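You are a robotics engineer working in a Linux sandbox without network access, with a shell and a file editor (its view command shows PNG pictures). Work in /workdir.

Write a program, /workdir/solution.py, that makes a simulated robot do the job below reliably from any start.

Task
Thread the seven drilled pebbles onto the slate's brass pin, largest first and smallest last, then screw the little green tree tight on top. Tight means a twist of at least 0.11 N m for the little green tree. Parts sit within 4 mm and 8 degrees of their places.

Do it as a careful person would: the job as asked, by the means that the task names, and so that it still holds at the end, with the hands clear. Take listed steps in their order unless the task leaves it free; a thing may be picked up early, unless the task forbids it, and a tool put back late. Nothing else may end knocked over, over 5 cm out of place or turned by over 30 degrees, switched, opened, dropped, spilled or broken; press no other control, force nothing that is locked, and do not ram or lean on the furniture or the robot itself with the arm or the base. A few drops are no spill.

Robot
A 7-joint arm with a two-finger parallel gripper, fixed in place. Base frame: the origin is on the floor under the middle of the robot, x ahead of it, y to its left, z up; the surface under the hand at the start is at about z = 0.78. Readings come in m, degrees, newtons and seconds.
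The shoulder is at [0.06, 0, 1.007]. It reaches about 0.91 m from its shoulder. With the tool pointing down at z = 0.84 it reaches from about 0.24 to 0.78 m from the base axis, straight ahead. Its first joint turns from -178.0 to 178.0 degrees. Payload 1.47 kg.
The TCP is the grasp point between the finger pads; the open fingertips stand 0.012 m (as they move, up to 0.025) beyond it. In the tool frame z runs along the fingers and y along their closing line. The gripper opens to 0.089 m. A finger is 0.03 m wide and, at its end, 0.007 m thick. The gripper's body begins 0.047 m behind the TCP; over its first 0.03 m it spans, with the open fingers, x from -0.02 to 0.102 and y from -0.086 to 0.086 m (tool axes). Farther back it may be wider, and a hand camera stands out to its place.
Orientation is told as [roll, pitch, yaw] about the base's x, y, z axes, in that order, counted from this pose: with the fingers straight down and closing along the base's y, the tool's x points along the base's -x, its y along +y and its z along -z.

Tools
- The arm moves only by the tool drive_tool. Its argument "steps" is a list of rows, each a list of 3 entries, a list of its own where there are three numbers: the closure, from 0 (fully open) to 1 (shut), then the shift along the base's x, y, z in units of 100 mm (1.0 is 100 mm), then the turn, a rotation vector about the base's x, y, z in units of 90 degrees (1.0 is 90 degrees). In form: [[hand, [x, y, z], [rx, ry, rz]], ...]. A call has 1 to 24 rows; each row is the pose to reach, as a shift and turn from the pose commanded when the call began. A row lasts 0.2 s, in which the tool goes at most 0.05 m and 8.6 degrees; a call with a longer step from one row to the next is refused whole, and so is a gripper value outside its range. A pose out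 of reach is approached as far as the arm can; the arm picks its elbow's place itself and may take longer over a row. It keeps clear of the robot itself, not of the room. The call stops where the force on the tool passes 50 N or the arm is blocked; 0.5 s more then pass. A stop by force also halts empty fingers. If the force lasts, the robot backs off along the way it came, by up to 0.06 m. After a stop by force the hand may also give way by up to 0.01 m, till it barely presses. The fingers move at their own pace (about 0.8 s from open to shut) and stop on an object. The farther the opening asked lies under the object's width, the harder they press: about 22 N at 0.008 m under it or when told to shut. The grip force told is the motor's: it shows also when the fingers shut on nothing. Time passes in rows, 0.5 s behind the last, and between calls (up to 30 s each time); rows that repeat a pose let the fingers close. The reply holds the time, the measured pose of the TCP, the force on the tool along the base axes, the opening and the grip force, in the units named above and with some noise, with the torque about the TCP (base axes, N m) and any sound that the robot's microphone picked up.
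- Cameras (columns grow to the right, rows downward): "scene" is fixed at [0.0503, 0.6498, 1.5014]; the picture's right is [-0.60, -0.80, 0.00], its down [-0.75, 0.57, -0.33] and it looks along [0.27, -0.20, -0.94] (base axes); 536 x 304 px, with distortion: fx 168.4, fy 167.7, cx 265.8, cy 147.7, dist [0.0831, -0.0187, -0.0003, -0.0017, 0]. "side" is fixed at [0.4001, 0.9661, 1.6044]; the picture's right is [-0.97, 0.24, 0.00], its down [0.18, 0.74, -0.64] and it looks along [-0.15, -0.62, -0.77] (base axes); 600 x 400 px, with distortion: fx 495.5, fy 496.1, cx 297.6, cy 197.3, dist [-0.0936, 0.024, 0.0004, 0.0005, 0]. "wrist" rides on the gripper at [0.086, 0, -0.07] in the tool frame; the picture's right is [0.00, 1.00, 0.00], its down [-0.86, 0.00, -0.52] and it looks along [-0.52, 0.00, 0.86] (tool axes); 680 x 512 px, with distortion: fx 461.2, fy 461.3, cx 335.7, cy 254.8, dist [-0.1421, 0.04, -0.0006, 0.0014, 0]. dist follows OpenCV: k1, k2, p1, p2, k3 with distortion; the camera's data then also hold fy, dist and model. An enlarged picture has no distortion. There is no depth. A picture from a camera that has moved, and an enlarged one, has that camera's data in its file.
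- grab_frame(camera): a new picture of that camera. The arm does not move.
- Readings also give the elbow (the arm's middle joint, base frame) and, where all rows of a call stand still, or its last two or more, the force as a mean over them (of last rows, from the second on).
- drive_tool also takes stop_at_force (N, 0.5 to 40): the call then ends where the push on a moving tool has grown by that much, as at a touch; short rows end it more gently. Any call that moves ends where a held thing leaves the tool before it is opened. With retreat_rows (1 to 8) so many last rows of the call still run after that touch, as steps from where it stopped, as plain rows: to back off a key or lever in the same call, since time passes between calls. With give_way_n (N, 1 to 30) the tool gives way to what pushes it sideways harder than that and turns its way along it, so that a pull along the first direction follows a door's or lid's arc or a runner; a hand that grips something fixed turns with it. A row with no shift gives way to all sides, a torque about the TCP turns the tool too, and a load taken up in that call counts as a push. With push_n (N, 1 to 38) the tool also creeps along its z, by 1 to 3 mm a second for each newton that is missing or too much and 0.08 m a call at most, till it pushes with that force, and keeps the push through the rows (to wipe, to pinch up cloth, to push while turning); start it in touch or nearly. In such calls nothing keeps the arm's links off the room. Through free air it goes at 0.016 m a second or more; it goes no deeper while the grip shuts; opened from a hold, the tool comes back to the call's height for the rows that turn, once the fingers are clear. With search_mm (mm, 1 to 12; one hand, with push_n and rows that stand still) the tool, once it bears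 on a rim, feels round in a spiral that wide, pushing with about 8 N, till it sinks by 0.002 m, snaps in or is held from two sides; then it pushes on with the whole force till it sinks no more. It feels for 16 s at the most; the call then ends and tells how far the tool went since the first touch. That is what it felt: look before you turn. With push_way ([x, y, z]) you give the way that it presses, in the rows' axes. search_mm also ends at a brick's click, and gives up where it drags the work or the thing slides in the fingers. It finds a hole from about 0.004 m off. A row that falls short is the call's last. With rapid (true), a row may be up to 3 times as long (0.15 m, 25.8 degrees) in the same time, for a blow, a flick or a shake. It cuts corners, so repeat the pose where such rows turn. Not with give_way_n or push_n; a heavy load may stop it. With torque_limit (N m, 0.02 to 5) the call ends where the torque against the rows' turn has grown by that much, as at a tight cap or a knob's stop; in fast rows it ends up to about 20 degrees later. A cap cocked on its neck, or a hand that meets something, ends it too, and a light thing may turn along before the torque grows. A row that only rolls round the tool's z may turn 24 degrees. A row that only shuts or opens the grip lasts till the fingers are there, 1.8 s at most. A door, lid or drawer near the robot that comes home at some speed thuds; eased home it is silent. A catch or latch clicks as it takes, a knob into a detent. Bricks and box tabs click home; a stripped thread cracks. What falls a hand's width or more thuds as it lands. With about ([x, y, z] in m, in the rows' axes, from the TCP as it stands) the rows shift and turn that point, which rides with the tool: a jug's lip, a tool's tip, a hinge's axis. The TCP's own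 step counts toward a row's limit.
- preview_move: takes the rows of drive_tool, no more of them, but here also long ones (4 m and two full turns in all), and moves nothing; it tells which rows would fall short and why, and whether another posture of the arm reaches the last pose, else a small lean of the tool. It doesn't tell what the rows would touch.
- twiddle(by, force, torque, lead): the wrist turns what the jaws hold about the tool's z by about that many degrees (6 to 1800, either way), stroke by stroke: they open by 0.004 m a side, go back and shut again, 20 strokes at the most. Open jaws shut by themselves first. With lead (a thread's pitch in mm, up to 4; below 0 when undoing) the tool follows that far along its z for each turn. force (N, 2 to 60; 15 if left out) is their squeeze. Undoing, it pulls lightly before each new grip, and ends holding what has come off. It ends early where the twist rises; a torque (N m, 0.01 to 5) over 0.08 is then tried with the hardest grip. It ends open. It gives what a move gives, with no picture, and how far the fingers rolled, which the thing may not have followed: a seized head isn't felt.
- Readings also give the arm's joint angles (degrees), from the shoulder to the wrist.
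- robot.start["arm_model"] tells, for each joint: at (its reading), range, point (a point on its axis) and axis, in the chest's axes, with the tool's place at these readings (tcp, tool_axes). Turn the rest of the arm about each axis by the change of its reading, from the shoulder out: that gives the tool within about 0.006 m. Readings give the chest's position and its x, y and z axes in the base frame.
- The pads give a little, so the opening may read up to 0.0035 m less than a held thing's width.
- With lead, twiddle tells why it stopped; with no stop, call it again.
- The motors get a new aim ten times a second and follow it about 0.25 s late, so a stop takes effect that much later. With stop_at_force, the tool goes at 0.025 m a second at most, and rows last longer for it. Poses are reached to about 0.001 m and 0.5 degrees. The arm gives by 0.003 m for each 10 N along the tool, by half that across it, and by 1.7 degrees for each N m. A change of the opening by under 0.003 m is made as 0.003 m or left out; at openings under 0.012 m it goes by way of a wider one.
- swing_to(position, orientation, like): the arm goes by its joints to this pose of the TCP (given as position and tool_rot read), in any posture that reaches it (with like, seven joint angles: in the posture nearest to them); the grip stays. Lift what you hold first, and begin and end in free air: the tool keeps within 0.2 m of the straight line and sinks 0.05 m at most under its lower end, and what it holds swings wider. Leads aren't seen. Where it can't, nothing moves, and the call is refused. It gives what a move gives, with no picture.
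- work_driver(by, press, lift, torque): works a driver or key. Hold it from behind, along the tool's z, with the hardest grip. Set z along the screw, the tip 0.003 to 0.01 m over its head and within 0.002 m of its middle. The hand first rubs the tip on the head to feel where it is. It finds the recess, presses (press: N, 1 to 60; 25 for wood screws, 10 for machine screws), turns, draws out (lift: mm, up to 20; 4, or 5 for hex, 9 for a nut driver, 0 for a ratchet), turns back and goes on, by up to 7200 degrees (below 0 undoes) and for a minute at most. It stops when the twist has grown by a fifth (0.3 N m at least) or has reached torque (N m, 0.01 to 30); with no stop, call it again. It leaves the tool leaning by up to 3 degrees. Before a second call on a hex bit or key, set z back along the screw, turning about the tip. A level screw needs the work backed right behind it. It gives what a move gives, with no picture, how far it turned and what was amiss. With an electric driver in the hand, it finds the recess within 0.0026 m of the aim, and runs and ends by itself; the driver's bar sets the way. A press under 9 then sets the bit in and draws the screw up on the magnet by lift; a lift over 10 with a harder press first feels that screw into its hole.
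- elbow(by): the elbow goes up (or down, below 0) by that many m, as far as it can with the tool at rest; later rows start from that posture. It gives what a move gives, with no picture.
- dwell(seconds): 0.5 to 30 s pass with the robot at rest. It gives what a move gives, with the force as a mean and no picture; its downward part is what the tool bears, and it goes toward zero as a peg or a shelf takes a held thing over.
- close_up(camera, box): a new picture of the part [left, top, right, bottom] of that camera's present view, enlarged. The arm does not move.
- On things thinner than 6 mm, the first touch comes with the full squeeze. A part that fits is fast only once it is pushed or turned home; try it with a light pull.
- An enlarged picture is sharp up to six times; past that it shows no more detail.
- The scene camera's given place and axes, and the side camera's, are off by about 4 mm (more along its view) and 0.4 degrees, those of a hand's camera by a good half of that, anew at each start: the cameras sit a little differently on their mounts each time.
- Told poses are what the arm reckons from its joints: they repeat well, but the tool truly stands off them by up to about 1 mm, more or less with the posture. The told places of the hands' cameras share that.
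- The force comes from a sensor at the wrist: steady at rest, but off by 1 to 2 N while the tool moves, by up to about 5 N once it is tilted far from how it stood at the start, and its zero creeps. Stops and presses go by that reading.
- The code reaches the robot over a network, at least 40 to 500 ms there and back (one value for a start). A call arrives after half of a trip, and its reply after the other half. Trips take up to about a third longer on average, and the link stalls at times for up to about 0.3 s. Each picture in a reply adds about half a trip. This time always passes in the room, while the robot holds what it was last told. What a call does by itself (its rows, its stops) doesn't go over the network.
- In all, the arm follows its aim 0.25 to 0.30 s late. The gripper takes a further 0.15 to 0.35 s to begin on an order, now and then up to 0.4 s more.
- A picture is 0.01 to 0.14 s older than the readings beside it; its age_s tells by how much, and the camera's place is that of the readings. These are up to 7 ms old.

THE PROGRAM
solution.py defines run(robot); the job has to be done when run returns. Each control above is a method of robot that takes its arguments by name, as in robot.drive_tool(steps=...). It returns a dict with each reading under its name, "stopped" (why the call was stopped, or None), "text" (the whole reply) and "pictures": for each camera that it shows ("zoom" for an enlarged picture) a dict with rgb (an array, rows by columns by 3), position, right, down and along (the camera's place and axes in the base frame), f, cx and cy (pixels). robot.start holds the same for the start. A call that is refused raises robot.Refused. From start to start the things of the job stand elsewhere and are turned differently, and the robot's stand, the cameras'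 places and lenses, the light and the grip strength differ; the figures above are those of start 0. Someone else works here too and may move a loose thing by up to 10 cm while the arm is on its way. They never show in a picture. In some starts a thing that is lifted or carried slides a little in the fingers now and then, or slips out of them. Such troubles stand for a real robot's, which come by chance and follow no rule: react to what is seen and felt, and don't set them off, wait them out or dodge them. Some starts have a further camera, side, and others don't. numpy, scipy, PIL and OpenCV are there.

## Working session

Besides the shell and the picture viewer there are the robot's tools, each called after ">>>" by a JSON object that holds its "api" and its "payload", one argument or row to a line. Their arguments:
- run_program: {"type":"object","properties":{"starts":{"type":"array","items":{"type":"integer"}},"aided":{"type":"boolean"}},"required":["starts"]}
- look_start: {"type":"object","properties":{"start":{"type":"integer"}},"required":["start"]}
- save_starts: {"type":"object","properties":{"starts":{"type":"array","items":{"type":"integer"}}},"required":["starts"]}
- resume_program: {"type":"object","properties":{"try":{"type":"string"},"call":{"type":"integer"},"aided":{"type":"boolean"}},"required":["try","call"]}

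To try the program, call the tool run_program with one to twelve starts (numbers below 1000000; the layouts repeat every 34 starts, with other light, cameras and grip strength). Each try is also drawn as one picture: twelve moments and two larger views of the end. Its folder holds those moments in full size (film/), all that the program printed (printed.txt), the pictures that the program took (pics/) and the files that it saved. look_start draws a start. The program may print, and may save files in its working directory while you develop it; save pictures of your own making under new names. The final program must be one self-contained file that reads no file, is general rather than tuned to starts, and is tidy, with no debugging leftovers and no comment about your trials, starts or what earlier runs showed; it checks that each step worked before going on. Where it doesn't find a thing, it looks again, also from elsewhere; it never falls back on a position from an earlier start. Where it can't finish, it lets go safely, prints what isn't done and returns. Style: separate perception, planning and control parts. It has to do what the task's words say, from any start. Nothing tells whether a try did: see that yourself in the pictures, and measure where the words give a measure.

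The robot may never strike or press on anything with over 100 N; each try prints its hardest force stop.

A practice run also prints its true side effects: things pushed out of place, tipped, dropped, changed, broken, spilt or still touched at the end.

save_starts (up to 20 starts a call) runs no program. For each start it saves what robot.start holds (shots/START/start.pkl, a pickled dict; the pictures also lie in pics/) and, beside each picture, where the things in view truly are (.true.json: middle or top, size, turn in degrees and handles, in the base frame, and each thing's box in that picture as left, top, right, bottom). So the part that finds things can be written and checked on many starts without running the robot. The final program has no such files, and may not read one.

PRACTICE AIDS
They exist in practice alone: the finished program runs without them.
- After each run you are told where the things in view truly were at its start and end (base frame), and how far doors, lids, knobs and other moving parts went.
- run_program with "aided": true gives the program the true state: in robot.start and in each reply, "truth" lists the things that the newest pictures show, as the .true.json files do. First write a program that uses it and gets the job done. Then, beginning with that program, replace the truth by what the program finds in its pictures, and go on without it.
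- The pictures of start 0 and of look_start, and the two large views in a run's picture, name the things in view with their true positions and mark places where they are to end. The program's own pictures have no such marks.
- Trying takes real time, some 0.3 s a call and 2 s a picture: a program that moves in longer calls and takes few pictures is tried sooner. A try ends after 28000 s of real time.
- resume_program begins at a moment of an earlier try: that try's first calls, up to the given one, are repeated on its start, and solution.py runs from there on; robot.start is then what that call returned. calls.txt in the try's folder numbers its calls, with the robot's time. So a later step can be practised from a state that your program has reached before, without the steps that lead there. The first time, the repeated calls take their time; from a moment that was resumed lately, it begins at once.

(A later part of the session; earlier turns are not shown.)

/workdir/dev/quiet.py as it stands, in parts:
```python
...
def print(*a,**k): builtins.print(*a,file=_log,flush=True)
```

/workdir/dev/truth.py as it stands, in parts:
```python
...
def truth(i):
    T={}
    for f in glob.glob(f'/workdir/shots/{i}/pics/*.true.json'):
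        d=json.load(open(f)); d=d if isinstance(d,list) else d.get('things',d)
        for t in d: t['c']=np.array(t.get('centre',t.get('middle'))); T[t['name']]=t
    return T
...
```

```bash
cd /workdir && ls && ls src dev runs | head -120 && cat src/head.py src/a_facts.py src/b_geometry.py
```

```text
dev
pics
runs
shots
solution.py
src
start0
dev:
a.jpg
arm0.py
b.jpg
collect1.py
data.py
feas.py
layout.py
lib.py
lib0.py
m_scene_0.jpg
m_scene_1.jpg
m_scene_2.jpg
m_side_0.jpg
m_side_1.jpg
m_side_2.jpg
m_wrist_0.jpg
m_wrist_1.jpg
m_wrist_2.jpg
m_wrist_3.jpg
mont.py
mt.py
p.sh
prof.py
quiet.py
run1.py
run2.py
run3.py
run4.py
run5.py
stats.py
t_pin.py
t_survey.py
top.jpg
tri.py
truth.py

runs:
003_start2
004_start0
005_start0
006_start0
007_start0
008_start0
009_start0
010_start0
011_start0
012_start0
013_start0
014_start0
015_start0
016_start0
017_start0
017_start3
018_start11
018_start13
018_start19
018_start2
018_start22
018_start24
018_start29
018_start31
018_start33
018_start5
018_start6
018_start8

src:
a_facts.py
b_geometry.py
c_perception.py
head.py
"""Threads seven drilled pebbles onto the slate's pin and screws the little tree on top."""
from dataclasses import dataclass

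import cv2
import numpy as np
from scipy import ndimage
from scipy.optimize import least_squares
from scipy.spatial.transform import Rotation

DEBUG = True

# ---------------------------------------------------------------- the things of the job

BENCH_Z = 0.78
SLATE_TOP = BENCH_Z + 0.0235
SLATE_RADIUS = 0.072
PIN_TOP = BENCH_Z + 0.155
PIN_RADIUS = 0.003
HOLE_RADIUS = 0.00375
NUT_RADIUS, NUT_LENGTH = 0.0127, 0.015
CROWN_RADIUS, TREE_LENGTH = 0.022, 0.070
TREE_SLOPE = 10.0           # a lying tree rests on its nut and its wider crown


@dataclass(frozen=True)
class Kind:
    """One of the pebbles; tint is (log red/green, log blue/green)."""
    name: str
    length: float
    width: float
    height: float
    tint: tuple

    def radius(self, angle):
        """Distance from the hole to the outline, at an angle (degrees) from the long axis."""
        a = np.radians(angle)
        return (np.abs(2 * np.cos(a) / self.length) ** 2.3
                + np.abs(2 * np.sin(a) / self.width) ** 2.3) ** (-1 / 2.3)

    def extent(self, angle):
        """Width between two jaws that close along that angle from the long axis."""
        around = np.arange(0, 360, 3.0)
        return float(2 * (self.radius(around) * np.cos(np.radians(around - angle))).max())


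KINDS = (                   # largest first
    Kind("grey", 0.085, 0.0564, 0.019, (0.05, -0.03)),
    Kind("red", 0.076, 0.0515, 0.018, (0.76, -0.33)),
    Kind("white", 0.066, 0.0465, 0.018, (0.06, -0.07)),
    Kind("green", 0.057, 0.0415, 0.017, (-0.30, -0.32)),
    Kind("black", 0.050, 0.0369, 0.017, (0.05, -0.01)),
    Kind("yellow", 0.042, 0.0319, 0.016, (0.22, -0.60)),
    Kind("blue", 0.035, 0.0273, 0.016, (-0.10, 0.30)),
)

# ---------------------------------------------------------------- geometry

UP = np.array([0.0, 0.0, 1.0])
TOOL_DOWN = np.diag([-1.0, 1.0, -1.0])


def heading(degrees):
    """Level unit vector that points to this azimuth."""
    a = np.radians(degrees)
    return np.array([np.cos(a), np.sin(a), 0.0])


def azimuth(vector):
    return float(np.degrees(np.arctan2(vector[1], vector[0])))


def wrap(degrees, period=360.0):
    return (degrees + period / 2) % period - period / 2


def at_height(point, z):
    return np.array([point[0], point[1], z])


def level_distance(a, b):
    return float(np.hypot(a[0] - b[0], a[1] - b[1]))


def tool_axes(az, lean):
    """Tool axes with the camera's side to azimuth az and the fingers leaning that way.

    The jaws' closing line stays level at every lean.
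    """
    t = np.radians(lean)
    z = heading(az) * np.sin(t) - UP * np.cos(t)
    x = heading(az) * np.cos(t) + UP * np.sin(t)
    return np.stack([x, np.cross(z, x), z], axis=1)


def axes_of(tool_rot):
    return Rotation.from_euler("xyz", tool_rot, degrees=True).as_matrix() @ TOOL_DOWN


def tool_rot_of(axes):
    return Rotation.from_matrix(axes @ TOOL_DOWN).as_euler("xyz", degrees=True)


def fingertip(opening):
    """How far the fingertips stand beyond the TCP; the fingers swing on 55 mm links."""
    return np.sqrt(0.055 ** 2 - (opening / 2 - 0.009) ** 2) - 0.0299


class Kinematics:
    """The arm's joints as the robot tells them, in the base frame."""

    def __init__(self, start):
        model = start["arm_model"]
        chest, turn = np.array(start["chest position"]), np.array(start["chest axes"])
        self.at = np.array(model["at"])
        self.low, self.high = np.array(model["range"]).T
        self.points = chest + np.array(model["point"]) @ turn
        self.axes = np.array(model["axis"]) @ turn
        self.axes /= np.linalg.norm(self.axes, axis=1, keepdims=True)
        self.tcp = chest + np.array(model["tcp"]) @ turn
        self.tool = axes_of(start["tool_rot"])
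        self.shoulder = self.points[0]

    def radial(self, point):
        """Azimuth of a point as seen from the shoulder."""
        return azimuth(point - self.shoulder)

    def forward(self, joints):
        """TCP, tool axes, and each joint's point and axis."""
        turns = Rotation.from_rotvec(self.axes * np.radians(joints - self.at)[:, None]).as_matrix()
        turn, shift = np.eye(3), np.zeros(3)
        points, axes = np.empty((7, 3)), np.empty((7, 3))
        for i in range(7):
            points[i], axes[i] = turn @ self.points[i] + shift, turn @ self.axes[i]
            turn = turn @ turns[i]
            shift = points[i] - turn @ self.points[i]
        return turn @ self.tcp + shift, turn @ self.tool, points, axes

    def solve(self, tcp, axes, seed, margin=8.0):
        """Joint angles near seed for this pose, or None."""
        joints = np.array(seed, float)
        weight = np.array([1, 1, 0.35, 1, 1, 1, 1])
        for _ in range(40):
            place, tool, points, lines = self.forward(joints)
            miss = np.r_[tcp - place, 0.2 * Rotation.from_matrix(axes @ tool.T).as_rotvec()]
            if np.linalg.norm(miss) < 3e-4:
                return joints
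            jacobian = np.vstack([np.cross(lines, place - points).T, 0.2 * lines.T]) * weight
            step = weight * (jacobian.T @ np.linalg.solve(jacobian @ jacobian.T + 1e-4 * np.eye(6), miss))
            step *= min(1.0, 0.4 / np.abs(step).max())
            joints = np.clip(joints + np.degrees(step), self.low + margin, self.high - margin)
        return None

    def postures(self, tcp, az, lean):
        """Elbow-up postures for this pose, the least strained first."""
        axes = tool_axes(az, lean)
        wrist = self.radial(tcp - 0.25 * axes[:, 2])
        aside = wrap(az - wrist)
        found = []
        for roll, bend in ((0, 50), (0, -30), (70, 50), (-70, 50), (70, -50), (-70, -50)):
            joints = self.solve(tcp, axes, [wrist, 10, 0, 115, roll, bend, np.clip(-aside - roll, -160, 160)])
            if joints is not None and all(np.abs(joints - other).max() > 25 for other in found):
                found.append(joints)
        return sorted(found, key=self.strain)

    def strain(self, joints):
        """Grows toward the joints' ends, with a swung-out elbow and with a stretched arm."""
        room = np.minimum(joints - self.low, self.high - joints)
        return float((np.maximum(0, 35 - room) ** 2).sum() / 500 + (joints[2] / 60) ** 2
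                     + (joints[4] / 120) ** 2 + (max(0, 55 - joints[3]) / 20) ** 2)
```

```bash
cd /workdir && cat src/c_perception.py
```

```text
# ---------------------------------------------------------------- perception

class View:
    """One picture with the camera's place and lens; shift and turn correct the told mount."""

    def __init__(self, picture, shift=(0, 0, 0), turn=(0, 0, 0)):
        told = np.stack([picture["right"], picture["down"], picture["along"]], axis=1)
        self.picture = picture
        self.position = picture["position"] + told @ np.asarray(shift, float)
        self.axes = told @ Rotation.from_rotvec(turn).as_matrix()
        self.focal = np.array([picture["f"], picture.get("fy", picture["f"])])
        self.centre = np.array([picture["cx"], picture["cy"]])
        self.dist = np.array(picture.get("dist", np.zeros(5)), float)
        self.hidden = []

    def project(self, points):
        """Pixels (column, row) of points; NaN for points far outside the lens's field."""
        local = (np.asarray(points, float) - self.position) @ self.axes
        depth = np.where(local[..., 2] > 1e-3, local[..., 2], np.nan)
        a, b = local[..., 0] / depth, local[..., 1] / depth
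        r2 = np.where(a * a + b * b < 2.0, a * a + b * b, np.nan)
        k1, k2, p1, p2, k3 = self.dist
        bulge = 1 + r2 * (k1 + r2 * (k2 + r2 * k3))
        u = a * bulge + 2 * p1 * a * b + p2 * (r2 + 2 * a * a)
        v = b * bulge + p1 * (r2 + 2 * b * b) + 2 * p2 * a * b
        return np.stack([u, v], axis=-1) * self.focal + self.centre

    def slide(self, point, z):
        """The point at height z on the line of sight through point."""
        ray = point - self.position
        return self.position + ray * (z - self.position[2]) / ray[..., 2:]

    def slant(self, point):
        """Tangent of the angle between the line of sight to point and the vertical."""
        return level_distance(point, self.position) / (self.position[2] - point[2])

    def hide(self, corners):
        """Leave out of the picture what lies behind the convex body with these corners."""
        pixels = self.project(corners)
        pixels = pixels[np.isfinite(pixels).all(axis=1)]
        if len(pixels) > 2:
            self.hidden.append(cv2.convexHull(np.round(pixels).astype(np.int32)))

    def colours(self, points, grain=0.0):
        """Log colours at a 2-D array of points, smoothed over grain (m); NaN where unseen."""
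        image = self.picture["rgb"].astype(np.float32)
        spread = grain * self.focal[0] / np.linalg.norm(points.mean(axis=(0, 1)) - self.position)
        if spread > 0.4:
            image = cv2.GaussianBlur(image, (0, 0), spread)
        image = np.log(image + 8)
        for outline in self.hidden:
            cv2.fillConvexPoly(image, outline, (np.nan,) * 3)
        pixels = np.nan_to_num(self.project(points), nan=-10).astype(np.float32)
        return cv2.remap(image, pixels[..., 0], pixels[..., 1], cv2.INTER_LINEAR,
                         borderMode=cv2.BORDER_CONSTANT, borderValue=(np.nan,) * 3)


def square_grid(centre, half, step, az=0.0):
    """Level grid of points; its columns run along az."""
    ticks = np.arange(-round(half / step), round(half / step) + 1) * step
    return centre + ticks[None, :, None] * heading(az) + ticks[:, None, None] * heading(az + 90)


def polar_grid(centre, angles, radii):
    ways = np.array([heading(angle) for angle in angles])
    return centre + ways[:, None, :] * np.asarray(radii)[None, :, None]


def tint(colours):
    return colours[..., [0, 2]] - colours[..., 1:2]


def is_grey(colours):
    t = tint(colours)
    return (t[..., 0] > -0.12) & (t[..., 0] < 0.24) & (np.abs(t[..., 1]) < 0.2)


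def is_brass(colours):
    t = tint(colours)
    return (t[..., 1] < -0.35) & (t[..., 0] > -0.05) & (t[..., 0] < -0.62 * t[..., 1])


def is_leaf(colours):
    t = tint(colours)
    return (t[..., 0] < -0.25) & (t[..., 1] < -0.2)


def is_bench(colours):
    """Reddish wood, also where the lamps glare on it."""
    t = tint(colours)
    glare = (colours[..., 1] > 4.9) & (t[..., 0] > 0.08) & (t[..., 1] > -0.2)
    return ((t[..., 0] > 0.26) & (t[..., 1] < 0.02)) | glare | (colours[..., 2] > 5.45)


def ring_mean(image, inner, outer):
    """Mean of image over a ring (radii in cells) round each cell."""
    y, x = np.ogrid[-int(outer):int(outer) + 1, -int(outer):int(outer) + 1]
    ring = ((np.hypot(x, y) >= inner) & (np.hypot(x, y) <= outer)).astype(np.float32)
    return cv2.filter2D(image.astype(np.float32), -1, ring / ring.sum(), borderType=cv2.BORDER_CONSTANT)


def peaks(score, least, apart, most):
    """Cells (row, column) of the highest local maxima, the best first."""
    score = np.nan_to_num(score, nan=-np.inf)
    cells = np.argwhere((score >= ndimage.maximum_filter(score, 2 * apart + 1)) & (score > least))
    chosen = []
    for cell in sorted(map(tuple, cells), key=lambda cell: -score[cell]):
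        if all(np.hypot(cell[0] - other[0], cell[1] - other[1]) > apart for other in chosen):
            chosen.append(cell)
        if len(chosen) == most:
            break
    return chosen


@dataclass
class Pebble:
    kind: Kind
    hole: np.ndarray        # the middle of the hole's upper end
    yaw: float              # azimuth of the long axis
    score: float


def find_pebbles(view, centre, half, floor=BENCH_Z):
    """The drilled pebbles that lie at height floor round centre, as {kind: Pebble}."""
    points = square_grid(at_height(centre, floor + 0.016), half, 0.001)
    light = view.colours(points, 0.0005).max(axis=2)
    unseen = ndimage.maximum_filter(np.isnan(light), 9)
    light = np.nan_to_num(light)
    blurred = cv2.GaussianBlur(light, (0, 0), 1.2)
    around = np.min([np.roll(blurred, np.round(7.5 * heading(a)[:2]).astype(int), axis=(0, 1))
                     for a in range(0, 360, 30)], axis=0)
    depth = np.where(unseen, 0, around - blurred)
    darkness = np.where(depth > 0.1, ring_mean(light, 5, 8) - ring_mean(light, 0, 3), 0)
    found = {}
    for cell in peaks(darkness, 0.2, 8, 40):
        pebble = match_outline(view, points[cell], floor)
        if pebble and (pebble.kind not in found or pebble.score > found[pebble.kind].score):
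            found[pebble.kind] = pebble
    return found


def match_outline(view, hole, floor):
    """The pebble whose colour and outline are seen round this hole, or None."""
    angles, radii = np.arange(0, 360, 5.0), np.arange(0.004, 0.052, 0.0005)
    middle = at_height(hole, floor + 0.009)
    points = polar_grid(middle, angles, radii)
    colours = view.colours(points, 0.0003)
    colours[np.linalg.norm(points - view.slide(hole, middle[2]), axis=2) < 0.006] = np.nan
    face = colours[:, radii < 0.0125]
    if np.isnan(face).mean() > 0.7:
        return None
    face_tint = np.nanmedian(tint(face), axis=(0, 1))
    change = np.roll(colours, -2, axis=1) - np.roll(colours, 2, axis=1)
    edge = np.hypot(change.mean(axis=2), 2.5 * np.linalg.norm(tint(change), axis=2))
    edge[:, :2] = edge[:, -2:] = np.nan
    seen = np.isfinite(edge)
    edge = np.nan_to_num(edge ** 2 / (edge ** 2 + 0.2 ** 2))
    on_outline = 0.5 * (edge + ndimage.maximum_filter1d(edge, 5, axis=1))
    within = np.maximum.accumulate(edge, axis=1)
    away = view.slant(middle) * np.cos(np.radians(angles - azimuth(middle - view.position)))
    flank = 0.004 * away ** 2 - 0.0015 * away          # a slanting look shows the pebble's side too
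    yaws, rays = np.arange(0, 180, 3.0), np.arange(len(angles))
    best = None
    for kind in KINDS:
        off_colour = min(np.linalg.norm(face_tint - fade * np.array(kind.tint)) for fade in (1, 0.8, 0.6))
        if off_colour > 0.33:
            continue
        outline = kind.radius(angles[None] - yaws[:, None]) + flank + 0.0003
        cells = np.minimum(np.round((outline - radii[0]) / 0.0005).astype(int), len(radii) - 1)
        visible = seen[rays, cells]
        fit = (on_outline[rays, cells] - 0.8 * within[rays, cells - 10]) * visible
        scores = fit.sum(axis=1) / np.maximum(visible.sum(axis=1), 0.85 * len(angles)) - 0.3 * off_colour
        if best is None or scores.max() > best.score:
            best = Pebble(kind, at_height(hole, floor + kind.height - 0.001),
                          float(yaws[scores.argmax()]), float(scores.max()))
    return best if best and best.score > 0.1 else None


def find_slates(view, centre, half):
    """Places where the slate may stand, as (score, tip of its pin): a grey patch under a brass tip."""
    points = square_grid(at_height(centre, SLATE_TOP - 0.008), half, 0.002)
    colours = view.colours(points, 0.001)
    seen = np.isfinite(colours[..., 0])
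    grey = is_grey(colours) & (colours[..., 1] < 5.4)
    within = ring_mean(grey, 12, 27) / np.maximum(ring_mean(seen, 12, 27), 0.75)
    beyond = ring_mean(grey, 36, 44) / np.maximum(ring_mean(seen, 36, 44), 0.3)
    brass = is_brass(view.colours(points + (PIN_TOP - 0.005 - points[0, 0, 2]) * UP, 0.0005))
    tips = ndimage.maximum_filter(ring_mean(brass, 0, 1), 9)
    patch = cv2.GaussianBlur(within - beyond, (0, 0), 2)
    return [(float(patch[cell] + 0.5 * tips[cell]), at_height(points[cell], PIN_TOP))
            for cell in peaks(patch, 0.45, 25, 3)]


def rim_strength(colours, radius, angles):
    """For each cell, how much of a circle (radius in cells) round it runs along a colour edge."""
    colours = cv2.GaussianBlur(colours, (0, 0), 1.2)
    slopes = np.gradient(colours, axis=(0, 1))
    total = np.zeros(colours.shape[:2], np.float32)
    for angle in angles:
        x, y = heading(angle)[:2]
        across = np.nan_to_num(np.linalg.norm(x * slopes[1] + y * slopes[0], axis=2))
        shift = np.float32([[1, 0, -radius * x], [0, 1, -radius * y]])
        total += cv2.warpAffine((across / (across + 0.06)).astype(np.float32), shift, total.shape[::-1])
    return total / len(angles)


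def find_pin(view, near, half):
    """The pin's tip, seen from above within half of near and taken at near's height, or None."""
    step = 0.0001
    points = square_grid(near - 0.001 * UP, half + PIN_RADIUS, step)
    colours = view.colours(points)
    angles = np.arange(0, 360, 10.0)
    if view.slant(near) > 0.03:                         # the shaft joins the tip's nearer side
        angles = azimuth(near - view.position) + np.linspace(-95, 95, 25)
    brass = is_brass(colours) | (colours[..., 1] > 5.5)
    score = rim_strength(colours, PIN_RADIUS / step, angles) * ring_mean(brass, 0, 0.85 * PIN_RADIUS / step)
    cell = np.unravel_index(score.argmax(), score.shape)
    if DEBUG: print('pin score %.2f'%score[cell])
    return points[cell] + 0.001 * UP if score[cell] > 0.3 else None


def fit_mount(sightings):
    """The camera's true shift and turn on the hand, from (view, pin's tip) seen in several poses."""
    pixels = [view.project(tip) for view, tip in sightings]
    first = sightings[0][1]

    def misfit(x):
        errors = []
        for (view, tip), pixel in zip(sightings, pixels):
            seen = View(view.picture, x[:3], x[3:6]).project(first + x[6:]) - pixel
            errors.append(seen / view.focal * np.linalg.norm(tip - view.position) / 0.00025)
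        return np.r_[np.concatenate(errors), x[:3] / 0.003, x[3:6] / 0.004, x[8] / 0.001]

    fit = least_squares(misfit, np.zeros(9), loss="soft_l1", x_scale=0.001)
    if DEBUG: print('mount',fit.x*1000,'res',fit.fun[:-7]*0.25)
    return fit.x[:3], fit.x[3:6], first + fit.x[6:]


@dataclass
class Tree:
    nut: np.ndarray         # the middle of the nut
    yaw: float              # azimuth from the nut to the crown
    score: float

    def along(self, distance):
        """The point on the tree's axis that far from the nut's middle."""
        slope = np.radians(TREE_SLOPE)
        return self.nut + distance * (np.cos(slope) * heading(self.yaw) + np.sin(slope) * UP)


def find_tree(view, centre, half, floor=BENCH_Z):
    """The lying tree: a brass nut with a speckled green crown at its right distance, or None."""
    points = square_grid(at_height(centre, floor + 0.016), half, 0.001)
    colours = view.colours(points, 0.0004)
    leaves = view.colours(points + 0.010 * UP, 0.0004)
    light = np.nan_to_num(leaves[..., 1], nan=4.5)
    rough = ring_mean(np.abs(light - cv2.GaussianBlur(light, (0, 0), 2)) > 0.09, 0, 4)
    crown = is_leaf(leaves) & (rough > 0.25)
    brass = is_brass(colours)
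    nuts = ring_mean(brass, 0, 8) - ring_mean(brass, 15, 20)
    best = None
    for cell in peaks(nuts, 0.3, 15, 12):
        offsets = points[crown] - points[cell]
        distance = np.hypot(offsets[:, 0], offsets[:, 1])
        near = offsets[(distance > 0.035) & (distance < 0.072)]
        if len(near) < 100:
            continue
        middle = np.median(near, axis=0)
        bunched = (np.linalg.norm(near - middle, axis=1) < 0.026).sum()
        score = float(nuts[cell] * min(1.0, bunched / 300))
        if score > 0.25 and (best is None or score > best.score):
            best = Tree(at_height(points[cell], floor + NUT_RADIUS + 0.001), azimuth(middle), score)
    return best
```

```bash
cd /workdir && cat dev/arm0.py dev/collect1.py dev/lib.py dev/data.py dev/truth.py dev/quiet.py dev/t_survey.py
```

```text
class Arm:
    def __init__(self, robot):
        self.robot = robot
        self.kin = Kinematics(robot.start)
        self.reading = robot.start
        self.closure = 0.0
        self.adopt()
        wrist = View(robot.start["pictures"]["wrist"])
        self.lens = robot.start["pictures"]["wrist"]
        self.mount = self.axes.T @ (wrist.position - self.tcp)
        self.mount_axes = self.axes.T @ wrist.axes

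    def adopt(self):
        self.tcp = np.array(self.reading["position"])
        self.axes = axes_of(self.reading["tool_rot"])

    def note(self, o, tag):
        self.reading = o
        print(tag,'t',o['t'],o['position'],o['tool_rot'],'F',o['wrist_force'],'M',o['moment'],'op',o['opening'],o['grip_force'],'q',o['joint angles'],o['stopped'] or '')
        return o

    def attitude(self):
        y = self.axes[:, 1]
        az = azimuth([-y[1], y[0]])
        return az, float(np.degrees(np.arctan2(self.axes[:, 2] @ heading(az), -self.axes[2, 2])))

    def swing(self, tcp, az, lean, like=None):
        if like is None:
            like = self.kin.postures(tcp, az, lean)[0]
        axes = tool_axes(az, lean)
        print('like',np.round(like))
        self.note(self.robot.swing_to(position=[float(v) for v in tcp], orientation=[float(v) for v in tool_rot_of(axes)], like=[float(v) for v in like]),'swing')
        self.tcp, self.axes = np.array(tcp,float), axes

    def line(self, goal=None, az=None, lean=None, about=np.zeros(3), step=0.04, hold=1, tag='line', **options):
        start = self.tcp + self.axes @ about
        goal = start if goal is None else np.asarray(goal, float)
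        az0, lean0 = self.attitude()
        turn = 0.0 if az is None else wrap(az - az0)
        tip = 0.0 if lean is None else lean - lean0
        count = max(1, int(np.ceil(max(np.linalg.norm(goal - start) / step, np.hypot(turn, tip) / 7.5))))
        poses = []
        for share in np.arange(1, count + 1) / count:
            axes = tool_axes(az0 + share * turn, lean0 + share * tip)
            poses.append((start + share * (goal - start) - axes @ about, axes))
        poses += poses[-1:] * hold
        while poses:
            part, poses = poses[:24], poses[24:]
            rows = [[self.closure, list((p - self.tcp) * 10), list(Rotation.from_matrix(a @ self.axes.T).as_rotvec() / (np.pi / 2))] for p, a in part]
            o = self.note(self.robot.drive_tool(steps=rows, **options), tag)
            self.tcp, self.axes = part[-1]
            if o["stopped"] or "out of reach" in o["text"]:
                print(o['text'])
                self.adopt()
                return False
        return True

    def camera_at(self, place, az, lean):
        return place - tool_axes(az, lean) @ self.mount

    def look(self, point=None, radius=None):
        if point is None:
            o=self.robot.grab_frame(camera="wrist"); self.truth=o.get('truth'); return o["pictures"]["wrist"]
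        axes = self.axes @ self.mount_axes
        guess = View(dict(self.lens, position=self.tcp + self.axes @ self.mount, right=axes[:, 0], down=axes[:, 1], along=axes[:, 2]))
        u, v = guess.project(point)
        rows, columns = self.lens["rgb"].shape[:2]
        half = np.clip(guess.focal[0] * radius / ((point - guess.position) @ axes[:, 2]), rows / 12, rows / 2)
        wide = half * columns / rows
        u, v = np.clip(u, wide, columns - wide), np.clip(v, half, rows - half)
        o=self.robot.close_up(camera="wrist", box=[int(u - wide), int(v - half), int(u + wide), int(v + half)]); self.truth=o.get('truth')
        return o["pictures"]["zoom"]

import pickle
def run(robot):
    a=Arm(robot); K=a.kin; data=[]; T={}
    def keep(tag,p,**kw):
        for t in a.truth or []: T[t['name']]=t
        data.append(dict(tag=tag,pic=p,truth=a.truth,tcp=a.reading['position'],rot=a.reading['tool_rot'],**kw))
    az0=K.radial(a.tcp); cols=[az0+30*k for k in range(-4,5) if 8<az0+30*k<106]
    if az0>57: cols=cols[::-1]
    for n,c in enumerate(cols):
        for r in ((0.48,0.72) if n%2==0 else (0.72,0.48)):
            a.swing(a.camera_at(at_height(K.shoulder+r*heading(c),1.2),c,31),c,31); keep('survey',a.look())
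    s=T['slate cairn base']; pin=at_height(np.array(s['centre'])+0.0015*heading(s['yaw']-110),0.935); rad=K.radial(pin)
    for n,(da,lean,dist,ob) in enumerate([(0,31,0.25,0.06),(45,20,0.15,0),(45,49,0.15,0.04),(45,49,0.15,-0.04),(-45,49,0.15,0),(-45,20,0.19,-0.05)]):
        P=a.camera_at(pin+dist*UP+ob*heading(rad+da+90),rad+da,lean)
        if not K.postures(P,rad+da,lean): print('no reach',n); continue
        a.swing(P,rad+da,lean); keep('pin',a.look(pin,0.015))
        if n==0: keep('slate',a.look())
    for k,t in list(T.items()):
        c=np.array(t['centre'])
        if 'drilled' in k:
            opts=[]
            for d in (0,180,90,270):
                az=t['yaw']+d; P=a.camera_at(at_height(c,0.797+0.19),az,49); q=K.postures(P,az,49)
                if q and K.solve(at_height(P,1.03),tool_axes(az,49),q[0]) is not None: opts.append((K.strain(q[0])+(2 if d%180 else 0)+(level_distance(P-0.15*heading(az),pin)<0.15)*5,az,P,q[0]))
            if not opts: continue
            cost,az,P,q=min(opts,key=lambda o:o[0])
            if cost>5: P=at_height(P,0.98)
            a.swing(at_height(P,1.03),az,49,q); a.line(P); keep('pebble',a.look(c,0.06),name=k); a.line(at_height(P,1.03),hold=0)
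        if 'little' in k:
            rad=K.radial(c); P=a.camera_at(at_height(c,1.13),rad,31); a.swing(P,rad,31); a.line(at_height(P,0.96)); keep('tree',a.look(c,0.06),name=k); a.line(at_height(P,1.03),hold=0)
    pickle.dump(dict(data=data,truth=T),open('data.pkl','wb'))
import sys,glob; sys.path.insert(0,'/workdir/dev')
from data import *
for f in ['/workdir/src/head.py']+sorted(glob.glob('/workdir/src/[a-z]_*.py')): exec(compile(open(f).read(),f,'exec'))
np.set_printoptions(precision=3,suppress=True,linewidth=200)
def tile(ims,cols,out='/workdir/dev/a.jpg'):
    h=max(i.shape[0] for i in ims); w=max(i.shape[1] for i in ims); rows=-(-len(ims)//cols)
    M=np.zeros((rows*h,cols*w,3),np.uint8)
    for n,i in enumerate(ims):
        i=np.nan_to_num(i).clip(0,255).astype(np.uint8)
        if i.ndim==2: i=np.dstack([i]*3)
        M[n//cols*h:n//cols*h+i.shape[0],n%cols*w:n%cols*w+i.shape[1]]=i
    cv2.imwrite(out,M[...,::-1],[1,92])
import pickle,glob,json,os,re,numpy as np,cv2
from truth import truth,start
def loadpic(f):
    d=json.load(open(f[:-4]+'.json')); p={k:(np.array(v) if isinstance(v,list) else v) for k,v in d.items()}
    p['rgb']=cv2.imread(f)[...,::-1].copy(); return p
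def runs(pat='01[78]'):
    for d in sorted(glob.glob(f'/workdir/runs/{pat}_start*')):
        yield d,int(d.split('start')[-1])
def pics(d,kind):
    return [f for f in sorted(glob.glob(f'{d}/pics/*_{kind}.png')) if '/000_' not in f]
import pickle,json,glob,numpy as np
def truth(i):
    T={}
    for f in glob.glob(f'/workdir/shots/{i}/pics/*.true.json'):
        d=json.load(open(f)); d=d if isinstance(d,list) else d.get('things',d)
        for t in d: t['c']=np.array(t.get('centre',t.get('middle'))); T[t['name']]=t
    return T
def start(i): return pickle.load(open(f'/workdir/shots/{i}/start.pkl','rb'))

_log=open('log.txt','w')
import builtins
def print(*a,**k): builtins.print(*a,file=_log,flush=True)
exec(open('/workdir/dev/lib.py').read())
import time,itertools
def hidefingers(v,w=0.0887):
    c,s=np.cos(np.radians(31.2)),np.sin(np.radians(31.2))
    M=np.array([[0,-c,-s],[1,0,0],[0,-s,c]]); axes=v.axes@M.T; tcp=View(v.picture).position-axes@np.array([0.086,0,-0.07])
    for side in (1,-1):
        P=np.array([[x,side*y,z] for x in (-0.019,0.019) for y,z in ((w/2-0.003,fingertip(w)+0.003),(w/2+0.011,fingertip(w)+0.003),(w/2-0.003,-0.04),(w/2+0.03,-0.04))])
        v.hide(tcp+P@axes.T)
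    v.hide(tcp+np.array([[x,y,z] for x in (-0.03,0.03) for y in (-0.05,0.05) for z in (-0.046,-0.06)])@axes.T)
    return v
if __name__=='__main__':
  tt=0;n=0
  for d,s in runs():
    T=truth(s); out={k.name:[] for k in KINDS}; bad=[]; sl=[]; tr=[]
    for f in pics(d,'wrist'):
        v=hidefingers(View(loadpic(f)))
        if v.position[2]<1.195: continue
        t0=time.time(); F=find_pebbles(v,v.position,0.38); S=find_slates(v,v.position,0.38); R=find_tree(v,v.position,0.38); tt+=time.time()-t0; n+=1
        for k,p in F.items():
            t=T[k.name+' drilled pebble']; e=level_distance(p.hole,t['c'])
            if e<0.012: out[k.name].append('%.2f(%d)'%(p.score,wrap(p.yaw-t['yaw'],180)))
            else: bad.append((f[-13:-10],k.name,round(p.score,2),p.hole[:2],[q[:6] for q,t in T.items() if level_distance(p.hole,t['c'])<0.02]))
        for k in KINDS:
            t=T[k.name+' drilled pebble']
            if k not in F and np.isfinite(v.colours(polar_grid(t['c'],range(0,360,30),[k.width/2]))).all(): out[k.name].append('MISS'+f[-13:-10])
        sl+=['%.2f:%d'%(a,1000*level_distance(b,T['slate cairn base']['c'])) for a,b in S]
        if R: t=T['little green tree']; tr.append('%.2f:%d,%d'%(R.score,1000*level_distance(R.along(0.0275),t['c']),wrap(R.yaw+180-t['yaw'])))
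    print(s,' | '.join(k[:3]+' '+' '.join(v) for k,v in out.items())); print('    BAD',bad) if bad else 0; print('    slate',*sl,' tree',*tr)
  print(tt/n)
```

```bash
cd /workdir && cat dev/feas.py; ls runs/018_start5 runs/018_start5/pics | head -80; python3 -c "
import sys; sys.path.insert(0,'dev')
from truth import *
T=truth(0)
for k,t in T.items(): print(k,{a:b for a,b in t.items() if a not in('c','box')})
"
```

```text
import sys,time; sys.path.insert(0,'/workdir/dev')
from truth import *
exec(open('/workdir/src/head.py').read()+open('/workdir/src/a_geometry.py').read())
np.set_printoptions(precision=0,suppress=True,linewidth=200)
for i in range(34):
    s=start(i); T=truth(i); K=Kinematics(s)
    p=s['pictures']['scene']; look=p['position']+p['along']*(0.78-p['position'][2])/p['along'][2]
    print(i,'scene look az %.0f r %.2f'%(K.radial(look),level_distance(look,K.shoulder)))
    for k,t in T.items():
        if 'drilled' not in k: continue
        c=t['c']; out=[]
        for d in (0,180):
            az=t['yaw']+d; G=at_height(c,0.807)-0.009*heading(az)
            P=K.postures(G,az,49)
            if P and K.solve(G+[0,0,0.2],tool_axes(az,49),P[0]) is not None: out.append((round(wrap(az-K.radial(c))),P[0],round(K.strain(P[0]),1)))
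        if not out or min(o[2] for o in out)>1.2 or i<1: print('   ',k[:6],'r %.2f'%level_distance(c,K.shoulder),'rel',round(wrap(t['yaw']-K.radial(c),180)),out)
runs/018_start5:
calls.txt
data.pkl
film
film.png
log.txt
pics
printed.txt
solution.py

runs/018_start5/pics:
000_scene.json
000_scene.png
000_side.json
000_side.png
000_wrist.json
000_wrist.png
002_wrist.json
002_wrist.png
005_wrist.json
005_wrist.png
007_wrist.json
007_wrist.png
009_wrist.json
009_wrist.png
012_wrist.json
012_wrist.png
014_wrist.json
014_wrist.png
016_zoom.json
016_zoom.png
018_wrist.json
018_wrist.png
020_zoom.json
020_zoom.png
023_zoom.json
023_zoom.png
025_zoom.json
025_zoom.png
028_zoom.json
028_zoom.png
030_zoom.json
030_zoom.png
034_zoom.json
034_zoom.png
039_zoom.json
039_zoom.png
044_zoom.json
044_zoom.png
049_zoom.json
049_zoom.png
054_zoom.json
054_zoom.png
059_zoom.json
059_zoom.png
064_zoom.json
064_zoom.png
069_zoom.json
069_zoom.png
slate cairn base {'name': 'slate cairn base', 'centre': [0.343, 0.536, 0.857], 'size': [0.137, 0.114, 0.155], 'yaw': -32.0, 'tilt': 0, 'foot_top_z': [0.78, 0.935]}
grey drilled pebble {'name': 'grey drilled pebble', 'centre': [0.439, 0.32, 0.789], 'size': [0.085, 0.056, 0.019], 'yaw': 143.0, 'tilt': 0, 'foot_top_z': [0.78, 0.799]}
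red drilled pebble {'name': 'red drilled pebble', 'centre': [0.204, 0.445, 0.789], 'size': [0.076, 0.051, 0.018], 'yaw': -32.0, 'tilt': 0, 'foot_top_z': [0.78, 0.798]}
white drilled pebble {'name': 'white drilled pebble', 'centre': [0.05, 0.635, 0.789], 'size': [0.066, 0.047, 0.018], 'yaw': 159.0, 'tilt': 0, 'foot_top_z': [0.78, 0.798]}
green drilled pebble {'name': 'green drilled pebble', 'centre': [0.482, 0.444, 0.788], 'size': [0.057, 0.042, 0.017], 'yaw': -79.0, 'tilt': 0, 'foot_top_z': [0.78, 0.797]}
black drilled pebble {'name': 'black drilled pebble', 'centre': [0.562, 0.309, 0.788], 'size': [0.05, 0.037, 0.017], 'yaw': 27.0, 'tilt': 0, 'foot_top_z': [0.78, 0.797]}
yellow drilled pebble {'name': 'yellow drilled pebble', 'centre': [0.176, 0.53, 0.788], 'size': [0.042, 0.032, 0.016], 'yaw': 52.0, 'tilt': 0, 'foot_top_z': [0.78, 0.796]}
blue drilled pebble {'name': 'blue drilled pebble', 'centre': [0.176, 0.623, 0.788], 'size': [0.035, 0.027, 0.016], 'yaw': -94.0, 'tilt': 0, 'foot_top_z': [0.78, 0.796]}
little green tree {'name': 'little green tree', 'centre': [0.335, 0.29, 0.799], 'size': [0.044, 0.044, 0.07], 'yaw': 116.0, 'tilt': 80, 'foot_top_z': [0.771, 0.827]}
tree pendant in its resin mould {'name': 'tree pendant in its resin mould', 'centre': [0.672, 0.396, 0.786], 'size': [0.048, 0.048, 0.012], 'yaw': -45.0, 'tilt': 0, 'foot_top_z': [0.78, 0.792]}
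pliers {'name': 'pliers', 'centre': [0.663, 0.498, 0.788], 'size': [0.173, 0.04, 0.016], 'yaw': 45.0, 'tilt': 1, 'foot_top_z': [0.778, 0.797], 'handles': [[0.629, 0.474, 0.787]]}
```

View /workdir/start0/pics/000_side.png

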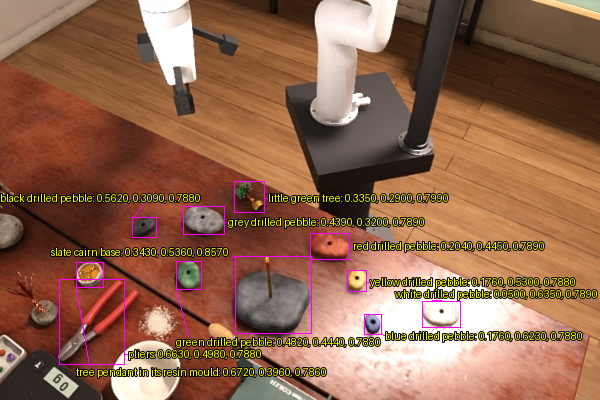

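```bash
cd /workdir && cat dev/layout.py dev/mt.py dev/stats.py | head -80; python3 -c "
import cv2
for f in ['top','m_side_0','m_side_1','m_scene_0']: print(f,cv2.imread('dev/'+f+'.jpg').shape)"
```

```text
import pickle,json,glob,os,numpy as np,cv2
# rectified top views from the side camera
def rect(p,z=0.78,x0=-0.2,x1=1.0,y0=-0.1,y1=1.1,res=0.002):
    xs=np.arange(x1,x0,-res); ys=np.arange(y1,y0,-res)
    X,Y=np.meshgrid(xs,ys,indexing='ij')
    P=np.stack([X,Y,np.full_like(X,z)],-1)-p['position']
    a=P@p['right']/(P@p['along']); b=P@p['down']/(P@p['along'])
    k1,k2,p1,p2,_=p['dist']; r2=a*a+b*b; d=1+k1*r2+k2*r2*r2
    u=p['f']*(a*d+2*p1*a*b+p2*(r2+2*a*a))+p['cx']; v=p['fy']*(b*d+p1*(r2+2*b*b)+2*p2*a*b)+p['cy']
    return cv2.remap(p['rgb'],u.astype('f'),v.astype('f'),1)[:,:,::-1].copy()
ims=[]
for n in (2,3,6,9,19,33):
    s=pickle.load(open(f'shots/{n}/start.pkl','rb'))
    im=rect(s['pictures']['side']); cv2.circle(im,(550,500),5,(0,255,0),-1); cv2.circle(im,(550,470),390,(0,255,0),1); ims.append(im)
cv2.imwrite('dev/top.jpg',np.vstack([np.hstack(ims[:3]),np.hstack(ims[3:])]))
import sys,cv2,numpy as np
out,cols=sys.argv[1],int(sys.argv[2]); fs=sys.argv[3:]
import os
sc=float(os.environ.get('S',1))
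ims=[cv2.imread(f) for f in fs]
ims=[cv2.resize(i,None,fx=sc,fy=sc,interpolation=cv2.INTER_AREA) for i in ims]
h=max(i.shape[0] for i in ims); w=max(i.shape[1] for i in ims)
rows=(len(ims)+cols-1)//cols
M=np.zeros((rows*h,cols*w,3),np.uint8)
for k,(i,f) in enumerate(zip(ims,fs)):
    i=i.copy(); cv2.putText(i,'/'.join(f.split('/')[-3::2])[:-4],(3,14),0,0.45,(0,255,255),1)
    M[k//cols*h:k//cols*h+i.shape[0],k%cols*w:k%cols*w+i.shape[1]]=i
cv2.imwrite(out,M,[1,90])
import pickle,json,glob,os,numpy as np,collections
S=collections.defaultdict(list)
for n in range(34):
    T={}
    for f in glob.glob(f'shots/{n}/pics/*.true.json'):
        for t in json.load(open(f))['things']: T[t['name']]=t
    for k,t in T.items(): S[k].append((n,t))
    tr=T['little green tree']; sl=T['slate cairn base']
    s=pickle.load(open(f'shots/{n}/start.pkl','rb'))
    P=np.array([t['centre'][:2] for k,t in T.items() if 'pebble' in k])
    print(n,'slate',sl['centre'],'r=%.3f'%np.hypot(*sl['centre'][:2]),'az=%.0f'%np.degrees(np.arctan2(sl['centre'][1],sl['centre'][0])),'tree',tr['centre'],tr['yaw'],tr['tilt'],'r=%.2f'%np.hypot(*tr['centre'][:2]),'peb r %.2f..%.2f'%(np.hypot(*P.T).min(),np.hypot(*P.T).max()),len(P), 'az %.0f..%.0f'%(np.degrees(np.arctan2(P[:,1],P[:,0])).min(),np.degrees(np.arctan2(P[:,1],P[:,0])).max()), s['joint angles'])
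for k,v in S.items():
    print(k,len(v),set(tuple(t.get('size',())) for n,t in v),set(tuple(t.get('foot_top_z',())) for n,t in v))
top (1200, 1803, 3)
m_side_0 (1600, 1800, 3)
m_side_1 (1600, 1800, 3)
m_scene_0 (1216, 1608, 3)
```

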